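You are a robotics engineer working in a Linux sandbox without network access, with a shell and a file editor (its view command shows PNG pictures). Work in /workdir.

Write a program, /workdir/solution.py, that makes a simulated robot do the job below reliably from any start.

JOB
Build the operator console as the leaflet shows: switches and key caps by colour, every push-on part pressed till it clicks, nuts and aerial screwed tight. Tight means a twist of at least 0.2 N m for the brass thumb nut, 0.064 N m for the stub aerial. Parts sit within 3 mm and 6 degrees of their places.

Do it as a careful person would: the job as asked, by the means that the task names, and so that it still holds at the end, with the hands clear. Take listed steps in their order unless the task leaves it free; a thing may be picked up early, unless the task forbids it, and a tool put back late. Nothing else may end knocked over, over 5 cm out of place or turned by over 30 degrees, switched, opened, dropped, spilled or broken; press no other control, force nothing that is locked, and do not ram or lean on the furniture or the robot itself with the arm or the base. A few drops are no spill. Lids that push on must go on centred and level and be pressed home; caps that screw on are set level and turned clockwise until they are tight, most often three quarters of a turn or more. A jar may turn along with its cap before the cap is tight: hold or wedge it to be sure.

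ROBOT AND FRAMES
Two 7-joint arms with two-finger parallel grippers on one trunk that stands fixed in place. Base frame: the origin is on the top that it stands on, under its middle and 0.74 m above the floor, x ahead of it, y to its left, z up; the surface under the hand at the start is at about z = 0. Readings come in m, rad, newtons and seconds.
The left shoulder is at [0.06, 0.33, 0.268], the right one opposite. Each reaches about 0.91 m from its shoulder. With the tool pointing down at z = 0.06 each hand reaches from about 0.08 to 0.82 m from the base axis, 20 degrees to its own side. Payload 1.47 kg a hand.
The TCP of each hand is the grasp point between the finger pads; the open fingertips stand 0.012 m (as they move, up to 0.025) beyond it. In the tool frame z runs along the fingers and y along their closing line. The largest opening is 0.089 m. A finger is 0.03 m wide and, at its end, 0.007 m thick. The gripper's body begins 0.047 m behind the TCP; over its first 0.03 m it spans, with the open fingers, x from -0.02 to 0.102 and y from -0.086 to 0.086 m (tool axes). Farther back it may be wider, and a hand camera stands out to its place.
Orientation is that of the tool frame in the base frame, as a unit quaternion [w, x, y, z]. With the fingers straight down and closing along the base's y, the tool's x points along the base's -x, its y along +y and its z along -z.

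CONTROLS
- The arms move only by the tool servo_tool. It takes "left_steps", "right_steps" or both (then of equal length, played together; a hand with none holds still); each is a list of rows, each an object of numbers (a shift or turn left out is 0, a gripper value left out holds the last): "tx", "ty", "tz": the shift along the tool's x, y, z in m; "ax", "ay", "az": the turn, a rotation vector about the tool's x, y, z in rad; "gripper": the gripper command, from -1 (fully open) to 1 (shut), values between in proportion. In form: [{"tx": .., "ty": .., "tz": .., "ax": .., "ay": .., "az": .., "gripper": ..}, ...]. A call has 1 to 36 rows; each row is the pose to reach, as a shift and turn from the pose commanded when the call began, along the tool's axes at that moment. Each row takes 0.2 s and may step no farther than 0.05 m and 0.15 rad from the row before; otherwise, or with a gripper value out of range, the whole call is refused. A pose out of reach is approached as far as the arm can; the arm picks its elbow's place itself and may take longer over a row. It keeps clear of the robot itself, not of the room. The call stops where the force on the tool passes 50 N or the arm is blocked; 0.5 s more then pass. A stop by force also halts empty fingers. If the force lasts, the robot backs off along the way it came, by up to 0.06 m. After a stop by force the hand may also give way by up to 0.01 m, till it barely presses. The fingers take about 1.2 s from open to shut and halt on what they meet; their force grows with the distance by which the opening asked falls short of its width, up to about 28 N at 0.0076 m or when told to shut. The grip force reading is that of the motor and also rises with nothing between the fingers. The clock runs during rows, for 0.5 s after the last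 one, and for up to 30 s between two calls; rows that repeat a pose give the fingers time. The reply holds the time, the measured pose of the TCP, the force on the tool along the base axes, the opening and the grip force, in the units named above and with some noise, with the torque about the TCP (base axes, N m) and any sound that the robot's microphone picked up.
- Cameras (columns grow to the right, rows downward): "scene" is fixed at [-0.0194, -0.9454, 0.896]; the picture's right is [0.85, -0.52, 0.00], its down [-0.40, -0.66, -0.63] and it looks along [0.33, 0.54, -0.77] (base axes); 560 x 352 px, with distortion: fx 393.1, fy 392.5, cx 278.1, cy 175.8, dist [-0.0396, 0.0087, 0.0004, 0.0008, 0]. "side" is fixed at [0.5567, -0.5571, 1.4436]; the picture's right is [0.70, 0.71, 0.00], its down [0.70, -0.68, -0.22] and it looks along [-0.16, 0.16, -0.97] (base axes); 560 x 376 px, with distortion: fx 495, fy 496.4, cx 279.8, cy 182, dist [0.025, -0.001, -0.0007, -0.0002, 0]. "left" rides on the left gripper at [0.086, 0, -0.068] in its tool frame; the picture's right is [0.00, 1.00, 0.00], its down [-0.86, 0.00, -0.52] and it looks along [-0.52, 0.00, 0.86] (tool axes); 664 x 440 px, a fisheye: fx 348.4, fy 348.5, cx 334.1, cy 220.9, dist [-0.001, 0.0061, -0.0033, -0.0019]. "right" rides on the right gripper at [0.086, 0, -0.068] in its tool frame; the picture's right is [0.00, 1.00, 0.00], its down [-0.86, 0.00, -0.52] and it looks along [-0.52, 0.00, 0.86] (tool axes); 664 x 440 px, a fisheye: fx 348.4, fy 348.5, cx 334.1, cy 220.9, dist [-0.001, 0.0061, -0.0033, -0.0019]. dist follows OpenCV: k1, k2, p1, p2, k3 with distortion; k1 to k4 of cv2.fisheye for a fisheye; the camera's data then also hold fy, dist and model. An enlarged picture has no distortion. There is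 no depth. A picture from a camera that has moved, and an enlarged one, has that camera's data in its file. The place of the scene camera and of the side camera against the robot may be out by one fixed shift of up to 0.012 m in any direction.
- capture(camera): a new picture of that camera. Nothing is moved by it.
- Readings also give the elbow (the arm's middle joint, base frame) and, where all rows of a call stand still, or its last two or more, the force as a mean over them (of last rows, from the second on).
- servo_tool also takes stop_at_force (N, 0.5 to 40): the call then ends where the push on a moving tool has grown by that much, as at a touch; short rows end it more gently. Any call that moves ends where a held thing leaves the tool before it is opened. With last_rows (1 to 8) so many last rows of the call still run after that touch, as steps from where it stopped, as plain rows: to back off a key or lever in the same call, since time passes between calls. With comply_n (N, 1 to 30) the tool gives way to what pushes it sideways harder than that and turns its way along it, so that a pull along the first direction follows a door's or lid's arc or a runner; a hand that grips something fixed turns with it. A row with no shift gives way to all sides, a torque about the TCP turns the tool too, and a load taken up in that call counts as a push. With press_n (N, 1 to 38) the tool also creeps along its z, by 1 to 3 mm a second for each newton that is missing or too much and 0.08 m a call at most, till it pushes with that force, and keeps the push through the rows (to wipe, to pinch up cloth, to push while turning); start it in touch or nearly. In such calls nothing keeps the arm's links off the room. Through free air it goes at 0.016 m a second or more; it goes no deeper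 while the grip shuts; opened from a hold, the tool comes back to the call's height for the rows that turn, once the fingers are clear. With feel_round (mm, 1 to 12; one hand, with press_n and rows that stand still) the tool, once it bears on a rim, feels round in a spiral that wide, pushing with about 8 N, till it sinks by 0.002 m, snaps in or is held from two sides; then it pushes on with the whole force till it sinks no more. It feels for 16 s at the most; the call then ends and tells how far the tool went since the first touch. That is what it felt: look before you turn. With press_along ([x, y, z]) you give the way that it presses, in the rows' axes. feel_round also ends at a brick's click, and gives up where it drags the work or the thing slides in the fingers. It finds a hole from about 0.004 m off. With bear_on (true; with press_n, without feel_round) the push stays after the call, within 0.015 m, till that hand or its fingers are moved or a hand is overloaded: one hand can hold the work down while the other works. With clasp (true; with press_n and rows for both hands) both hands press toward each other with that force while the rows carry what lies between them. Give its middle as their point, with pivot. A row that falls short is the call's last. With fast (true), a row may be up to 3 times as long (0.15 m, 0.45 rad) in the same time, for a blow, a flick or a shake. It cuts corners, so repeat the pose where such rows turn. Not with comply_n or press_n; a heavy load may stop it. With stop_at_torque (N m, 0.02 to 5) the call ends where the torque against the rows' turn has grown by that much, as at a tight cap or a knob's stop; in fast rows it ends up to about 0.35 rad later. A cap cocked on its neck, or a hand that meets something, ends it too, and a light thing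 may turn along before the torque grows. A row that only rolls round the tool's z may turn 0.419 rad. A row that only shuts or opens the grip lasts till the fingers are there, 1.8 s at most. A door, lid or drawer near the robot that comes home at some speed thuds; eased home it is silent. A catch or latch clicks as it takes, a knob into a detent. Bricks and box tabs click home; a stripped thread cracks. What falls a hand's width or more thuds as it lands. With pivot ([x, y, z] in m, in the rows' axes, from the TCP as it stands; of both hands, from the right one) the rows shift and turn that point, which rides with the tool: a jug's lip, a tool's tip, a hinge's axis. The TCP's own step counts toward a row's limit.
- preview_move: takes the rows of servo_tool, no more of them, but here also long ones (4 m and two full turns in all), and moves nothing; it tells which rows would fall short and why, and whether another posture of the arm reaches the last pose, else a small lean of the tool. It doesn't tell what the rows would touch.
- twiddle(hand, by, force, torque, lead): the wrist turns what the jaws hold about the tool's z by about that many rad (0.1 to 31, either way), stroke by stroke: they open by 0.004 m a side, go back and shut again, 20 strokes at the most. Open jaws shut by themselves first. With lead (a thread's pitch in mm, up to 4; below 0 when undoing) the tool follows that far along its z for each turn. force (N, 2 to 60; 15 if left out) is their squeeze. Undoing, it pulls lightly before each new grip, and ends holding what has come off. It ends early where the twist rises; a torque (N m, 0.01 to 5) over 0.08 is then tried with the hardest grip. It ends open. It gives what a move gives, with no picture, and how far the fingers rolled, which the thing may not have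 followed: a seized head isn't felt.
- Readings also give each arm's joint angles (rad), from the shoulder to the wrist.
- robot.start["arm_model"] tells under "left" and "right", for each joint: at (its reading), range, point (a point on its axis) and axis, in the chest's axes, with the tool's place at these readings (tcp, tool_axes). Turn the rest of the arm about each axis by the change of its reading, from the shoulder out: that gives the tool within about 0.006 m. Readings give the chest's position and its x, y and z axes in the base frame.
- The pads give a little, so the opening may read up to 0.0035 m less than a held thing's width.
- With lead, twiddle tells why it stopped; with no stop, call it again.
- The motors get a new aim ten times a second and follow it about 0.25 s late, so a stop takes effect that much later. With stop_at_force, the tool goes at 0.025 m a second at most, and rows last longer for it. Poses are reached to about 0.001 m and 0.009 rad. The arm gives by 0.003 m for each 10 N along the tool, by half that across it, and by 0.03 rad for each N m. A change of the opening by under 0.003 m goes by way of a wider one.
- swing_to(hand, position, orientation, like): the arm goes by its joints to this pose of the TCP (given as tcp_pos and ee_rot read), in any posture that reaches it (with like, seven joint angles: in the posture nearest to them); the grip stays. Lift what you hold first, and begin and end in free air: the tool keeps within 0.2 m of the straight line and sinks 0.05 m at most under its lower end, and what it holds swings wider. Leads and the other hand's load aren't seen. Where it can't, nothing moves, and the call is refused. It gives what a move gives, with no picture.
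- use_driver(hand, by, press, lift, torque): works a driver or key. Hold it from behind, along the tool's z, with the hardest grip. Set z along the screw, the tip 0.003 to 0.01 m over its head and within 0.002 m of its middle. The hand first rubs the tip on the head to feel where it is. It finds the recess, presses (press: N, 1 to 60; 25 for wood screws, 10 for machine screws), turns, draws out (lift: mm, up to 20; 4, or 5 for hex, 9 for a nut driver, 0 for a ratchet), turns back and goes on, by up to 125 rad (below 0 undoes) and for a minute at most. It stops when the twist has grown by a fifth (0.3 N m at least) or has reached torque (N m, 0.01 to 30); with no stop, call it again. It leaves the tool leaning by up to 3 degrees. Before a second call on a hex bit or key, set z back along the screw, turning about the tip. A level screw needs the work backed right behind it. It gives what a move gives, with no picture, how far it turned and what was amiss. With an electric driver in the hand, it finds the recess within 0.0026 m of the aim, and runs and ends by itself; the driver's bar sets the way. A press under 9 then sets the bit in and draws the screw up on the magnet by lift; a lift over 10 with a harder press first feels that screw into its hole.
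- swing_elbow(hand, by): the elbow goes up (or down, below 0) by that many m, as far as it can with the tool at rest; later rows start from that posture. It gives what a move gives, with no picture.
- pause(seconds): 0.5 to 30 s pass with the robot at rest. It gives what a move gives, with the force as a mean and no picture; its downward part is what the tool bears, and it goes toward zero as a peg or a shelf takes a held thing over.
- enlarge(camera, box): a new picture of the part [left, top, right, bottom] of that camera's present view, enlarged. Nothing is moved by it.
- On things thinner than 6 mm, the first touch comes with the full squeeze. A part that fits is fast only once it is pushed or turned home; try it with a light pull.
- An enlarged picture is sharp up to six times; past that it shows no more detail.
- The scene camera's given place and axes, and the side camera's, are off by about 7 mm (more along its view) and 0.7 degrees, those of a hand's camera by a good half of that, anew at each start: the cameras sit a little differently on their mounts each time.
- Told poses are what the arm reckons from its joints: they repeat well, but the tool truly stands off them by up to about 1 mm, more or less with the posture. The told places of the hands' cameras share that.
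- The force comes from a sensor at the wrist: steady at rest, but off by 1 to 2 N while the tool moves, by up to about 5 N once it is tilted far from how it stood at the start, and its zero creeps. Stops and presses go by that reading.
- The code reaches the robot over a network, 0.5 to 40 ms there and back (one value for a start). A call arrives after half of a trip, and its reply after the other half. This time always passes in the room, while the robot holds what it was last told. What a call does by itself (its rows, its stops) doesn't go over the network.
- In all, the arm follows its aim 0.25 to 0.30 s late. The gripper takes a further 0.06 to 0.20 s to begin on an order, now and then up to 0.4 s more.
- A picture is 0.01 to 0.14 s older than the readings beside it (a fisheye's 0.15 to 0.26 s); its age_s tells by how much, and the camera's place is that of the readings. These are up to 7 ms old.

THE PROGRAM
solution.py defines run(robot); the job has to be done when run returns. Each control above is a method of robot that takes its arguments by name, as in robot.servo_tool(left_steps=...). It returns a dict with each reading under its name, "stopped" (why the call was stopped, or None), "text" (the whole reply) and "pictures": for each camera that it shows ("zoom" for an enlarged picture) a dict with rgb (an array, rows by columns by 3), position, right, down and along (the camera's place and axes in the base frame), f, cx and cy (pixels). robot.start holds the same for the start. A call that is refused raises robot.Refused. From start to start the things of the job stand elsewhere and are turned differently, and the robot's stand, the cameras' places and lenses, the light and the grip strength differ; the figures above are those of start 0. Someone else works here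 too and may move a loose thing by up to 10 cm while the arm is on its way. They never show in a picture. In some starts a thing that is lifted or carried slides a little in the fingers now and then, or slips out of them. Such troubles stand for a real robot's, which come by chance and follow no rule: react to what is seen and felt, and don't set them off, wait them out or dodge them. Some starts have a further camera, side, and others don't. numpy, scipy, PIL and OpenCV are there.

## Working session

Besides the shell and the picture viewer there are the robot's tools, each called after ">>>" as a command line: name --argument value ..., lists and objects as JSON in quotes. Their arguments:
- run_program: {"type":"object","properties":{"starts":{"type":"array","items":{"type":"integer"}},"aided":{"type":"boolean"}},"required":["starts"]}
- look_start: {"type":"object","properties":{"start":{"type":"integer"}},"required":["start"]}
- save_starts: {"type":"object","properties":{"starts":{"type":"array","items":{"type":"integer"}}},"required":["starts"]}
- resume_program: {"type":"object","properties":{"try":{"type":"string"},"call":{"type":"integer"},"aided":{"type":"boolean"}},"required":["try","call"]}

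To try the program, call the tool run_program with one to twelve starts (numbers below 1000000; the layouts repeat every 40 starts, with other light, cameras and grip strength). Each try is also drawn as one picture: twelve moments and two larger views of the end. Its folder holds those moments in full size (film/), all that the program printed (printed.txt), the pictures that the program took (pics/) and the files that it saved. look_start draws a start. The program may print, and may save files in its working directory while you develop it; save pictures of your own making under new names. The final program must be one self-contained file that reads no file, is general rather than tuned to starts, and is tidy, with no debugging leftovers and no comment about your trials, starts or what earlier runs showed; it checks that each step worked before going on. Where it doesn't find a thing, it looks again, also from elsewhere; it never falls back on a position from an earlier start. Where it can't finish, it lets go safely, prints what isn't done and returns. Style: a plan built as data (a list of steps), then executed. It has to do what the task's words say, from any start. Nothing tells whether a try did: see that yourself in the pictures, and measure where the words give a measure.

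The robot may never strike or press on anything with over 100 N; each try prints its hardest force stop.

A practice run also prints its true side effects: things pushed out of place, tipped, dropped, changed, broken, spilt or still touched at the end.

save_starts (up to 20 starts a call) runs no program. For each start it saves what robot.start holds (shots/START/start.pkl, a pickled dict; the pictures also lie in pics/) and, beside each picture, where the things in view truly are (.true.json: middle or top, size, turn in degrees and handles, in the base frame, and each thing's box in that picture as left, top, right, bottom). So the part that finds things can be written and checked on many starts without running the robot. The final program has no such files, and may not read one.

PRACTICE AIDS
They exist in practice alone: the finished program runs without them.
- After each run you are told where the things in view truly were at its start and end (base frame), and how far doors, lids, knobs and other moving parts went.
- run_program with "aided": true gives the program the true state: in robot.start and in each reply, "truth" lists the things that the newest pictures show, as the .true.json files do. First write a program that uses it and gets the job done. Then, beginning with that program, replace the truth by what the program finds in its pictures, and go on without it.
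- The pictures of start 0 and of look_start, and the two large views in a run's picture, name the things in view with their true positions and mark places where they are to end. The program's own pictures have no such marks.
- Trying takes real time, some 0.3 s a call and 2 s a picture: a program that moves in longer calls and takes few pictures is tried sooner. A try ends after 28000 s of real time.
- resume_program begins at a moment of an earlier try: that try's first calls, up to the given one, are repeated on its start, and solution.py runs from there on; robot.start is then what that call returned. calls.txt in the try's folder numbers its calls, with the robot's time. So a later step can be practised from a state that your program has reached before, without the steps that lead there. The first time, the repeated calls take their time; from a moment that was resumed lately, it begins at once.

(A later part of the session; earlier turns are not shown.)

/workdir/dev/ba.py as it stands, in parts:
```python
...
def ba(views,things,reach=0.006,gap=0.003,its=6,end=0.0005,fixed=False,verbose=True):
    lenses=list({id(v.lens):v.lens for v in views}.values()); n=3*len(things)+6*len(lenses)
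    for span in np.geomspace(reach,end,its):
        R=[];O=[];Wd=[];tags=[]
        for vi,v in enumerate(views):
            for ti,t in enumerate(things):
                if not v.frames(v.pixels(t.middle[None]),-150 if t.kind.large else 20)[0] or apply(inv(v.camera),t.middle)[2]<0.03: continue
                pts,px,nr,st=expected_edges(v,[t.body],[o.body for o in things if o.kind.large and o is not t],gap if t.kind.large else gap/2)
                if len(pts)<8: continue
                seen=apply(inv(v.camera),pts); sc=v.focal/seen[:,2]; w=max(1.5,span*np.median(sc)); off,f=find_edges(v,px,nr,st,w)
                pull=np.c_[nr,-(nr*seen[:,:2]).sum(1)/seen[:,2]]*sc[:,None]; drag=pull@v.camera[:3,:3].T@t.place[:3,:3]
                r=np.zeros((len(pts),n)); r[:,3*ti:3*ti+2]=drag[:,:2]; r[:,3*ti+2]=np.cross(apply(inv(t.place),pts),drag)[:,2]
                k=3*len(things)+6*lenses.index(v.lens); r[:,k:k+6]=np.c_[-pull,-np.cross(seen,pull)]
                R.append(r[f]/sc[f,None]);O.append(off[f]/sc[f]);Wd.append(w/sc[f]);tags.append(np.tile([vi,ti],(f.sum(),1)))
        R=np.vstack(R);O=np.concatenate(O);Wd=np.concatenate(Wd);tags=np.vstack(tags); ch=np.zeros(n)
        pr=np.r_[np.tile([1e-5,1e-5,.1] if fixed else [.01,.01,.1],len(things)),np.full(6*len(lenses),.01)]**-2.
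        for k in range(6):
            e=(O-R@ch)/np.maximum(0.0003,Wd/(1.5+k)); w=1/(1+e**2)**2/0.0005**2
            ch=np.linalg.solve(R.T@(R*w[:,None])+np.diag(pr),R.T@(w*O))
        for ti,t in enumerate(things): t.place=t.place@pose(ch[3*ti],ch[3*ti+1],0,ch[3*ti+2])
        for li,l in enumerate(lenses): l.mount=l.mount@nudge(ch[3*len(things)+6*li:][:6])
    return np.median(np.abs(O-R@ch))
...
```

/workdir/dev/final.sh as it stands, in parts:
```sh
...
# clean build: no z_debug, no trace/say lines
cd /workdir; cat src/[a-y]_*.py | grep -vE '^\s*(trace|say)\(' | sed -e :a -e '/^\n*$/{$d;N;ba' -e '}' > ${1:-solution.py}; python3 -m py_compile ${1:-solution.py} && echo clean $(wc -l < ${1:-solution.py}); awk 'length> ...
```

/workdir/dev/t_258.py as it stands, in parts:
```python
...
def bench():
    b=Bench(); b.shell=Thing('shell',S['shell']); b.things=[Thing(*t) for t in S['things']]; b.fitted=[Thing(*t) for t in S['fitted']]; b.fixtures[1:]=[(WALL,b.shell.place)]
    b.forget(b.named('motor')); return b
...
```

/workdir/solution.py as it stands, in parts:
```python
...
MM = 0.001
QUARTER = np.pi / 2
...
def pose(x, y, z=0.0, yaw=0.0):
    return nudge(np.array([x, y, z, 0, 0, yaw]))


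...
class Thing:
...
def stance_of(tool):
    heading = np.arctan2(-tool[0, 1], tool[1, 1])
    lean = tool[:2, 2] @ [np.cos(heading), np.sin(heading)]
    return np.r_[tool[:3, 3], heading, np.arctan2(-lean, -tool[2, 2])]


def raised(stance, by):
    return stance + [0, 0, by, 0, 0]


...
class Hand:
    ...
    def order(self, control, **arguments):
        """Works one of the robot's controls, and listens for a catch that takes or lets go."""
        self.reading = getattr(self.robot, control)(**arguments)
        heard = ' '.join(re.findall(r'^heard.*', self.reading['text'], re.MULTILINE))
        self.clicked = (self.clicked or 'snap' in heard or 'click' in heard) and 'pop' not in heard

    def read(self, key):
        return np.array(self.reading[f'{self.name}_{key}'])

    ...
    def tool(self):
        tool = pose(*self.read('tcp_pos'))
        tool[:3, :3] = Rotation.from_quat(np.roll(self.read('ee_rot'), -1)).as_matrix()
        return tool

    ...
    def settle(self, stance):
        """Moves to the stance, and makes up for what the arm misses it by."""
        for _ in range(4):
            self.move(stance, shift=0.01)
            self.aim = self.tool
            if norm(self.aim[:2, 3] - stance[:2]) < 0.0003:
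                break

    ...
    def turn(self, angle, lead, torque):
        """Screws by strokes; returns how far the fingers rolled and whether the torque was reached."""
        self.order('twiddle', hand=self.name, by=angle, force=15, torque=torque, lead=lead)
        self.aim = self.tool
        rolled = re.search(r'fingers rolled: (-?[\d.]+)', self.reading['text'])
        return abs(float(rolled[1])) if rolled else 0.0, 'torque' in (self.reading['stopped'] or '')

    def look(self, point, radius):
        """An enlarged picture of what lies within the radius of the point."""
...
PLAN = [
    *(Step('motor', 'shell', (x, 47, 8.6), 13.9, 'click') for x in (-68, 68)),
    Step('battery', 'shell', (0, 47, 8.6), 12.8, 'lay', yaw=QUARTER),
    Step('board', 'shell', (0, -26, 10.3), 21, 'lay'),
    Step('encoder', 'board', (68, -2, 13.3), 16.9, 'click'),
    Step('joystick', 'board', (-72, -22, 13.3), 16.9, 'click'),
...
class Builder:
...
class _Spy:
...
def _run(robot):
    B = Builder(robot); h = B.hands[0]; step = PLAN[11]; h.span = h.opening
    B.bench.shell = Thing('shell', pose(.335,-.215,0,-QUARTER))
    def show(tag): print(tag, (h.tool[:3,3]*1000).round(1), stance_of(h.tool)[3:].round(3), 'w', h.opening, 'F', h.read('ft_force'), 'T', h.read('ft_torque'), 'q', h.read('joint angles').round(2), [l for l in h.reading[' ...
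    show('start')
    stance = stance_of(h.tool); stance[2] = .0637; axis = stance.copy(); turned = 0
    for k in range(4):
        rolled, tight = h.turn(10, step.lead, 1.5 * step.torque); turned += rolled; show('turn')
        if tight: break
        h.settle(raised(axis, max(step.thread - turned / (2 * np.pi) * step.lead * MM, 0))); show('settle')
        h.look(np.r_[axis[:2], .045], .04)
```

View /workdir/tmp/n253.png

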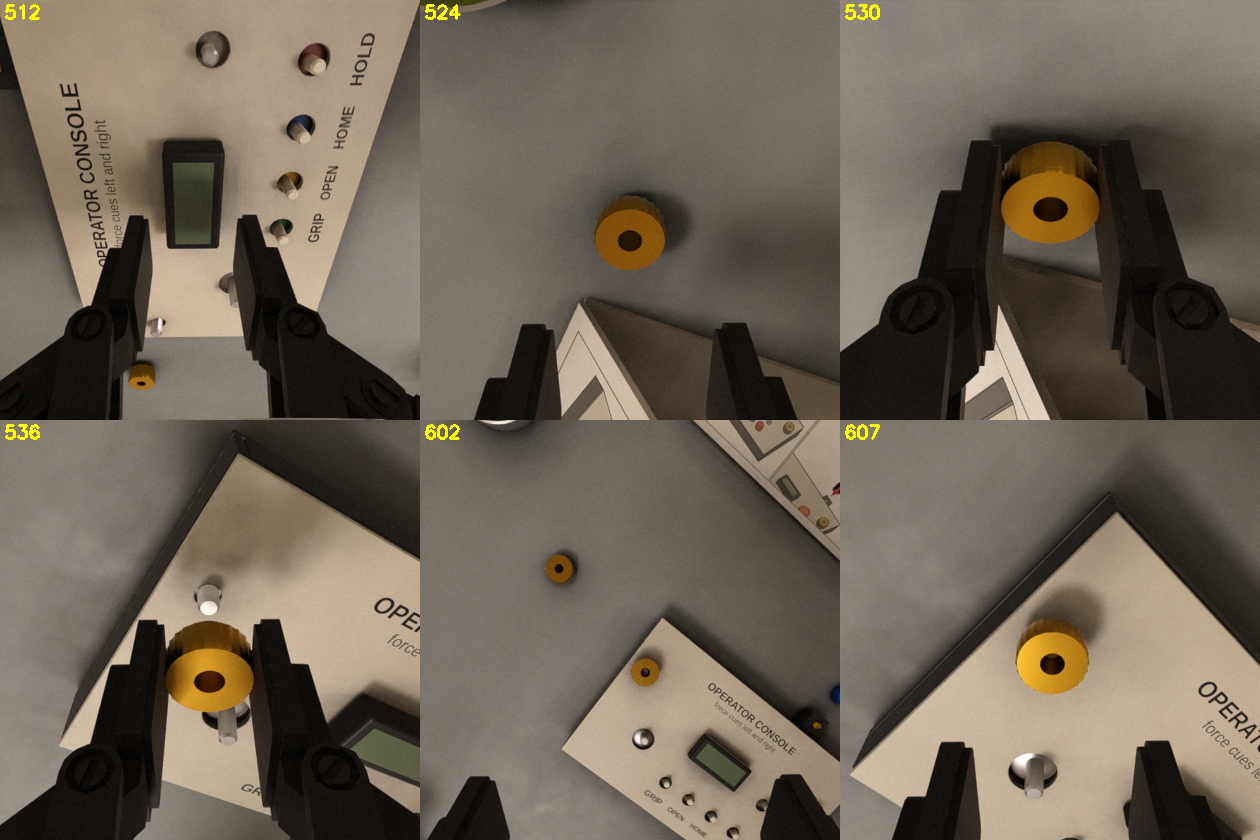

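>>> resume_program --try "040_start253" --call 498 --aided false

```text
start 253: the program ran to its end; ended at 808 s after 27 calls; force stops 0; side effects: none; picture: runs/041_start253/film.png
truly, at the start (base frame, m): battery pack middle [0.362, 0.222, 0.01], turned 93.0 degrees; circuit board middle [0.193, -0.474, 0.009], turned 69.0 degrees; face plate middle [0.166, 0.11, 0.009], turned 101.0 degrees; rumble motor middle [0.446, -0.018, 0.011], turned 162.0 degrees; brass thumb nut middle [0.576, 0.064, 0.008], turned -161.0 degrees; rumble motor middle [0.392, -0.034, 0.011], turned -105.0 degrees; brass thumb nut middle [0.389, 0.02, 0.008], turned -91.0 degrees; joystick module middle [0.499, -0.073, 0.018], turned -54.0 degrees; joystick grip middle [0.463, -0.661, 0.019], turned -150.0 degrees; encoder module middle [0.515, -0.542, 0.017], turned 156.0 degrees; speed knob middle [0.298, -0.638, 0.008], turned 151.0 degrees; green key switch middle [0.344, -0.477, 0.016], turned -72.0 degrees; green key cap middle [0.516, -0.486, 0.007], turned 133.0 degrees; yellow key switch middle [0.33, -0.416, 0.016], turned 59.0 degrees; yellow key cap middle [0.401, -0.558, 0.007], turned 7.0 degrees; blue key switch middle [0.338, -0.512, 0.016], turned 50.0 degrees
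truly, at the end (base frame, m): battery pack middle [0.383, -0.214, 0.018], turned 90.0 degrees; circuit board middle [0.309, -0.214, 0.019], turned -90.0 degrees; face plate middle [0.334, -0.215, 0.04], turned -90.0 degrees; rumble motor middle [0.382, -0.283, 0.019], turned 117.0 degrees; brass thumb nut middle [0.365, -0.103, 0.042], turned 99.0 degrees; rumble motor middle [0.382, -0.147, 0.019], turned -59.0 degrees; brass thumb nut middle [0.389, 0.02, 0.008], turned -91.0 degrees; joystick module middle [0.313, -0.142, 0.031], turned -91.0 degrees; joystick grip middle [0.463, -0.661, 0.019], turned -150.0 degrees; encoder module middle [0.334, -0.282, 0.03], turned 180.0 degrees; speed knob middle [0.298, -0.638, 0.008], turned 151.0 degrees; green key switch middle [0.291, -0.188, 0.029], turned 0.0 degrees; green key cap middle [0.516, -0.486, 0.007], turned 133.0 degrees; yellow key switch middle [0.291, -0.218, 0.029], turned -180.0 degrees; yellow key cap middle [0.401, -0.558, 0.007], turned 7.0 degrees; blue key switch middle [0.291, -0.248, 0.029], turned 90.0 degrees
start [ 364.6 -102.7   72.1] [-2.615e+00 -2.000e-03] w 0.0259 F [-0.1 -0.6  0.9] T [ 0.06 -0.01  0.06] q [ 0.25 -0.01  0.4   2.56  0.    0.59  0.11] ['time_s: 627.4', "right joints allow a turn about the tool's z of: [2.793, -3.142]"]
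turn [ 364.8 -102.9   70.7] [3.082 0.006] w 0.039 F [0.  0.  0.9] T [ 0.01 -0.02  0.02] q [ 0.28 -0.01  0.36  2.57  0.01  0.57  0.69] ['time_s: 666.7', 'fingers rolled: 10.001', 'strokes: 5']
settle [ 363.9 -102.8   69.7] [-2.609 -0.004] w 0.039 F [ 0.3 -0.6  0.9] T [0.08 0.03 0.01] q [0.28 0.   0.36 2.56 0.   0.58 0.1 ] ['time_s: 671.4', "right joints allow a turn about the tool's z of: [2.793, -3.142]"]
turn [ 364.7 -102.6   67.8] [ 3.082 -0.006] w 0.0387 F [ 0.  -0.5  0.7] T [ 0.08 -0.01  0.02] q [ 0.3   0.01  0.34  2.56 -0.    0.58  0.7 ] ['time_s: 712.3', 'fingers rolled: 10.001', 'strokes: 5']
settle [ 364.4 -102.8   67.5] [-2.613 -0.006] w 0.0387 F [ 0.3 -0.5  0.4] T [0.07 0.03 0.01] q [0.3  0.01 0.34 2.56 0.   0.58 0.11] ['time_s: 714.1', "right joints allow a turn about the tool's z of: [2.793, -3.142]"]
turn [ 364.7 -102.7   65.3] [ 3.09  -0.008] w 0.0384 F [ 0.2 -0.5  0.9] T [0.09 0.02 0.01] q [0.3  0.01 0.33 2.56 0.   0.57 0.69] ['time_s: 755.3', 'fingers rolled: 10.001', 'strokes: 5']
settle [ 364.8 -102.7   65.4] [-2.616 -0.004] w 0.0384 F [ 0.1 -0.6  0.1] T [0.09 0.01 0.02] q [ 0.3   0.01  0.34  2.56 -0.01  0.57  0.12] ['time_s: 759.9', "right joints allow a turn about the tool's z of: [2.967, -3.142]"]
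turn [ 365.  -102.6   63.1] [ 3.094 -0.006] w 0.0387 F [ 0.  -0.3  0.9] T [ 0.04 -0.02  0.  ] q [0.31 0.02 0.33 2.57 0.01 0.56 0.68] ['time_s: 802.4', 'fingers rolled: 10.001', 'strokes: 5']
settle [ 365.4 -102.3   63.5] [-2.615 -0.008] w 0.0387 F [ 0.2 -0.3  0.5] T [0.04 0.01 0.01] q [ 0.3   0.02  0.34  2.56 -0.01  0.57  0.12] ['time_s: 807.0', "right joints allow a turn about the tool's z of: [2.793, -3.142]"]
```

```bash
cd /workdir; python3 - <<'E'
s=open('solution.py').read()
s=s.replace("for k in range(4):\n        rolled","for k in range(6):\n        rolled").replace("; show('settle')\n        h.look(np.r_[axis[:2], .045], .04)","")
s=s.replace("'q', h.read('joint angles').round(2), ","'gf', h.read('grasp_force'), h.reading['stopped'], ")
open('solution.py','w').write(s)
E
tail -12 solution.py | cut -c1-160; grep -hE "\] turn " runs/035_start2{02,04}/log.txt | cut -c1-230 | grep -i stop | head -6; grep -hE "\] turn " runs/03[14578]*/log.txt | grep -oE "stopped[^']*" | sed -E 's/[0-9.]+/N/g' | sort | uniq -c; for r in runs/040_start* runs/036_start*; do echo -n "$r: "; awk '$4=="twiddle"{printf "%d ", $2-t} {t=$2}' $r/calls.txt; echo; done
```

```text
        pickle.dump(dict(views=_VIEWS, snaps=_STATE.get('snaps'), grey={h.name: h.lens.grey for h in _STATE['b'].hands}), open('log.pkl', 'wb')); trace('end')

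def _run(robot):
    B = Builder(robot); h = B.hands[0]; step = PLAN[11]; h.span = h.opening
    B.bench.shell = Thing('shell', pose(.335,-.215,0,-QUARTER))
    def show(tag): print(tag, (h.tool[:3,3]*1000).round(1), stance_of(h.tool)[3:].round(3), 'w', h.opening, 'F', h.read('ft_force'), 'T', h.read('ft_torque'), '
    show('start')
    stance = stance_of(h.tool); stance[2] = .0637; axis = stance.copy(); turned = 0
    for k in range(6):
        rolled, tight = h.turn(10, step.lead, 1.5 * step.torque); turned += rolled; show('turn')
        if tight: break
        h.settle(raised(axis, max(step.thread - turned / (2 * np.pi) * step.lead * MM, 0)))
[949/1255] turn -0.10 [0.8, -0.6] F [0, 0, 0] ['fingers rolled: 8.151', 'stopped: the twist at the wrist rose to the torque asked for']
[1214/1636] turn 0.20 [0.0, 0.2] F [0, 0, 0] ['fingers rolled: 3.7', 'stopped: the twist at the wrist rose to the torque asked for']
[1596/2120] turn 0.20 [0.1, 0.0] F [1, 0, 0] ['fingers rolled: 7.994', 'stopped: the twist at the wrist rose to the torque asked for']
[860/1279] turn -0.80 [0.1, 0.2] F [0, 0, 0] ['fingers rolled: 7.837', 'stopped: the twist at the wrist rose to the torque asked for']
[1062/1587] turn -0.50 [0.1, -0.3] F [-1, 0, 0] ['fingers rolled: 7.994', 'stopped: the twist at the wrist rose to the torque asked for']
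[1392/2034] turn -0.70 [-0.2, -0.3] F [0, 1, 0] ['fingers rolled: 7.854', 'stopped: the twist at the wrist rose to the torque asked for']
    106 stopped: the twist at the wrist rose to the torque asked for
runs/040_start240: 41 41 41 51 40 40 41 47 39 37 
runs/040_start241: 40 40 40 38 40 40 40 51 47 38 45 
runs/040_start245: 39 40 40 37 39 40 40 43 12 39 37 
runs/040_start253: 39 40 40 41 56 79 45 45 46 66 67 73 
runs/040_start268: 39 40 40 38 40 40 40 38 39 38 
runs/040_start270: 40 40 40 39 39 40 40 70 39 37 
runs/040_start274: 40 40 41 47 39 40 40 38 39 38 
runs/040_start275: 40 41 41 43 24 40 41 41 47 39 37 
runs/040_start276: 39 40 39 37 40 40 40 37 38 36 
runs/040_start277: 39 40 40 37 40 40 40 38 38 37 
runs/040_start278: 39 39 39 51 26 40 39 40 43 81 38 37 
runs/040_start279: 39 40 40 37 40 40 40 37 39 37 
runs/036_start256: 39 40 40 62 32 39 40 40 37 39 36 
runs/036_start257: 40 40 40 57 40 40 41 51 41 39 39 15 
runs/036_start258: 
runs/036_start259: 40 40 40 38 40 40 41 52 13 39 37 
runs/036_start260: 40 41 41 50 36 40 40 40 52 63 39 38 
runs/036_start261: 40 40 40 61 40 40 40 48 38 37 
runs/036_start262: 40 40 40 38 40 40 40 43 13 38 38 
runs/036_start263: 40 40 40 46 40 40 40 41 38 36 
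runs/036_start264: 39 40 40 38 40 41 41 37 39 37 
runs/036_start265: 39 40 40 50 27 39 39 40 59 39 37 
runs/036_start266: 40 41 41 52 55 40 41 40 54 66 50 40 37 
runs/036_start267: 40 40 41 38 40 40 41 38 39 37 
```

>>> resume_program --try "040_start253" --call 498 --aided false

```text
start 253: the program ran to its end; ended at 880 s after 15 calls; force stops 0; side effects: none; picture: runs/042_start253/film.png
truly, at the start (base frame, m): battery pack middle [0.362, 0.222, 0.01], turned 93.0 degrees; circuit board middle [0.193, -0.474, 0.009], turned 69.0 degrees; face plate middle [0.166, 0.11, 0.009], turned 101.0 degrees; rumble motor middle [0.446, -0.018, 0.011], turned 162.0 degrees; brass thumb nut middle [0.576, 0.064, 0.008], turned -161.0 degrees; rumble motor middle [0.392, -0.034, 0.011], turned -105.0 degrees; brass thumb nut middle [0.389, 0.02, 0.008], turned -91.0 degrees; joystick module middle [0.499, -0.073, 0.018], turned -54.0 degrees; joystick grip middle [0.463, -0.661, 0.019], turned -150.0 degrees; encoder module middle [0.515, -0.542, 0.017], turned 156.0 degrees; speed knob middle [0.298, -0.638, 0.008], turned 151.0 degrees; green key switch middle [0.344, -0.477, 0.016], turned -72.0 degrees; green key cap middle [0.516, -0.486, 0.007], turned 133.0 degrees; yellow key switch middle [0.33, -0.416, 0.016], turned 59.0 degrees; yellow key cap middle [0.401, -0.558, 0.007], turned 7.0 degrees; blue key switch middle [0.338, -0.512, 0.016], turned 50.0 degrees
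truly, at the end (base frame, m): face plate middle [0.334, -0.215, 0.04], turned -90.0 degrees; brass thumb nut middle [0.365, -0.103, 0.042], turned 97.0 degrees; brass thumb nut middle [0.389, 0.02, 0.008], turned -91.0 degrees; joystick module middle [0.313, -0.142, 0.031], turned -91.0 degrees; joystick grip middle [0.463, -0.661, 0.019], turned -150.0 degrees; encoder module middle [0.333, -0.282, 0.03], turned 180.0 degrees; speed knob middle [0.298, -0.638, 0.008], turned 151.0 degrees; green key switch middle [0.291, -0.188, 0.029], turned 0.0 degrees; green key cap middle [0.516, -0.486, 0.007], turned 133.0 degrees; yellow key switch middle [0.291, -0.218, 0.029], turned -180.0 degrees; yellow key cap middle [0.401, -0.558, 0.007], turned 7.0 degrees; blue key switch middle [0.291, -0.248, 0.029], turned 90.0 degrees; blue key cap middle [0.473, -0.284, 0.007], turned -39.0 degrees; red key cap middle [0.449, -0.484, 0.007], turned -99.0 degrees; stub aerial middle [0.621, -0.585, 0.025], turned 136.0 degrees; console case middle [0.347, -0.215, 0.022], turned -90.0 degrees
start [ 364.6 -102.7   72.1] [-2.615e+00 -2.000e-03] w 0.0259 F [-0.1 -0.6  0.9] T [ 0.06 -0.01  0.06] gf 23.7 None ['time_s: 627.4', "right joints allow a turn about the tool's z of: [2.793, -3.142]"]
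turn [ 364.8 -102.9   69.6] [3.078 0.006] w 0.04 F [ 0.2 -0.4  0.4] T [0.05 0.01 0.02] gf 0.1 None ['time_s: 667.2', 'fingers rolled: 10.001', 'strokes: 5']
turn [ 365.  -102.8   66.4] [ 3.09  -0.006] w 0.0387 F [-0.1 -0.7  0.5] T [ 0.1  -0.02  0.02] gf 0.0 None ['time_s: 710.4', 'fingers rolled: 10.001', 'strokes: 5']
turn [ 364.6 -102.9   65.2] [ 3.088 -0.012] w 0.0397 F [0.  0.  0.3] T [ 0.01 -0.03  0.01] gf 0.1 None ['time_s: 752.6', 'fingers rolled: 10.001', 'strokes: 5']
turn [ 365.  -102.8   63.9] [ 3.094 -0.006] w 0.0384 F [-0.2 -0.8  0.6] T [ 0.13 -0.04  0.01] gf 0.2 None ['time_s: 796.9', 'fingers rolled: 10.001', 'strokes: 5']
turn [ 363.9 -102.5   61.3] [3.122 0.   ] w 0.0384 F [ 0.  -0.7  0.6] T [0.11 0.   0.  ] gf 0.1 None ['time_s: 849.5', 'fingers rolled: 10.001', 'strokes: 6']
turn [ 364.4 -102.4   62.8] [-2.286e+00 -2.000e-03] w 0.0387 F [ 0.  -0.6  0.6] T [ 0.09 -0.02  0.01] gf 0.0 the twist at the wrist rose to the torque asked for ['time_s: 880.3', 'fingers rolled: 3.857', 'strokes: 4', 'stopped: the twist at the wrist rose to the torque asked for']
```

```bash
cd /workdir; grep -l "stopped on its way" runs/0[2-4]*/printed.txt; cat src/[a-z]_*.py > solution.py; cat >> solution.py <<'E'

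def _run(robot):
    B = Builder(robot); h = B.hands[0]; step = PLAN[11]; h.span = h.opening
    B.bench.shell = Thing('shell', pose(.335,-.215,0,-QUARTER))
    def show(tag): print(tag, (h.tool[:3,3]*1000).round(1), [l[:34] for l in h.reading['text'].split('\n') if l and not l.startswith(('left_','right','chest'))])
    stance = stance_of(h.tool); stance[2] = .0637; axis = stance.copy(); turned = 0
    for k in range(4):
        rolled, tight = h.turn(10, step.lead, 1.5 * step.torque); turned += rolled; show('turn')
        h.settle(raised(axis, max(step.thread - turned / (2 * np.pi) * step.lead * MM, 0)))
    for force, torque in ((15, .25), (60, .25), (15, .3), (60, .3), (15, .25), (60, .25), (60, .3), (60, .4), (15, .23)):
        h.order('twiddle', hand='right', by=4, force=force, torque=torque, lead=step.lead); h.aim = h.tool; show(f'{force} {torque}')
        h.settle(axis)
E
```

```text
runs/022_start56/printed.txt
runs/024_start112/printed.txt
runs/028_start85/printed.txt
runs/040_start253/printed.txt
```

>>> resume_program --try "040_start253" --call 498 --aided false

```text
start 253: the program ran to its end; ended at 1018 s after 46 calls; force stops 0; side effects: none; picture: runs/043_start253/film.png
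truly, at the start (base frame, m): battery pack middle [0.362, 0.222, 0.01], turned 93.0 degrees; circuit board middle [0.193, -0.474, 0.009], turned 69.0 degrees; face plate middle [0.166, 0.11, 0.009], turned 101.0 degrees; rumble motor middle [0.446, -0.018, 0.011], turned 162.0 degrees; brass thumb nut middle [0.576, 0.064, 0.008], turned -161.0 degrees; rumble motor middle [0.392, -0.034, 0.011], turned -105.0 degrees; brass thumb nut middle [0.389, 0.02, 0.008], turned -91.0 degrees; joystick module middle [0.499, -0.073, 0.018], turned -54.0 degrees; joystick grip middle [0.463, -0.661, 0.019], turned -150.0 degrees; encoder module middle [0.515, -0.542, 0.017], turned 156.0 degrees; speed knob middle [0.298, -0.638, 0.008], turned 151.0 degrees; green key switch middle [0.344, -0.477, 0.016], turned -72.0 degrees; green key cap middle [0.516, -0.486, 0.007], turned 133.0 degrees; yellow key switch middle [0.33, -0.416, 0.016], turned 59.0 degrees; yellow key cap middle [0.401, -0.558, 0.007], turned 7.0 degrees; blue key switch middle [0.338, -0.512, 0.016], turned 50.0 degrees
truly, at the end (base frame, m): face plate middle [0.334, -0.215, 0.04], turned -90.0 degrees; brass thumb nut middle [0.364, -0.103, 0.042], turned 95.0 degrees; brass thumb nut middle [0.389, 0.02, 0.008], turned -91.0 degrees; joystick module middle [0.313, -0.142, 0.031], turned -90.0 degrees; joystick grip middle [0.463, -0.661, 0.019], turned -150.0 degrees; encoder module middle [0.333, -0.282, 0.03], turned 180.0 degrees; speed knob middle [0.298, -0.638, 0.008], turned 151.0 degrees; green key switch middle [0.291, -0.188, 0.029], turned 0.0 degrees; green key cap middle [0.516, -0.486, 0.007], turned 133.0 degrees; yellow key cap middle [0.401, -0.558, 0.007], turned 7.0 degrees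; blue key cap middle [0.473, -0.284, 0.007], turned -39.0 degrees; red key cap middle [0.449, -0.484, 0.007], turned -99.0 degrees; stub aerial middle [0.621, -0.585, 0.025], turned 136.0 degrees; console case middle [0.347, -0.215, 0.022], turned -90.0 degrees; tennis ball middle [0.486, 0.157, 0.037], turned 85.0 degrees; odds dish middle [0.486, 0.157, 0.014], turned 85.0 degrees
turn [ 364.8 -103.    70.9] ['time_s: 667.5', 'fingers rolled: 10.001', 'strokes: 5']
turn [ 365.4 -103.    68.2] ['time_s: 712.7', 'fingers rolled: 10.001', 'strokes: 5']
turn [ 364.3 -102.8   65. ] ['time_s: 754.6', 'fingers rolled: 10.001', 'strokes: 5']
turn [ 364.6 -102.6   63.8] ['time_s: 800.7', 'fingers rolled: 10.001', 'strokes: 5']
15 0.25 [ 364.5 -102.5   63.4] ['time_s: 814.8', 'fingers rolled: 0.017', 'strokes: 2', 'stopped: the twist at the wrist ro']
60 0.25 [ 364.7 -102.5   62.9] ['time_s: 828.9', 'fingers rolled: 0.017', 'strokes: 2', 'stopped: the twist at the wrist ro']
15 0.3 [ 364.2 -102.5   64. ] ['time_s: 851.0', 'fingers rolled: 3.997', 'strokes: 3']
60 0.3 [ 364.8 -102.3   63.4] ['time_s: 867.7', 'fingers rolled: 0.192', 'strokes: 2', 'stopped: the twist at the wrist ro']
15 0.25 [ 364.4 -102.5   63.3] ['time_s: 895.0', 'fingers rolled: 1.03', 'strokes: 4', 'stopped: the twist at the wrist ro']
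60 0.25 [ 364.3 -102.4   63.1] ['time_s: 923.1', 'fingers rolled: 1.047', 'strokes: 4', 'stopped: the twist at the wrist ro']
60 0.3 [ 364.2 -102.5   63. ] ['time_s: 951.5', 'fingers rolled: 3.997', 'strokes: 3']
60 0.4 [ 364.9 -102.7   62.9] ['time_s: 975.9', 'fingers rolled: 3.997', 'strokes: 3']
15 0.23 [ 364.6 -102.6   62.9] ['time_s: 1014.4', 'fingers rolled: 1.204', 'strokes: 5', 'stopped: the twist at the wrist ro']
```

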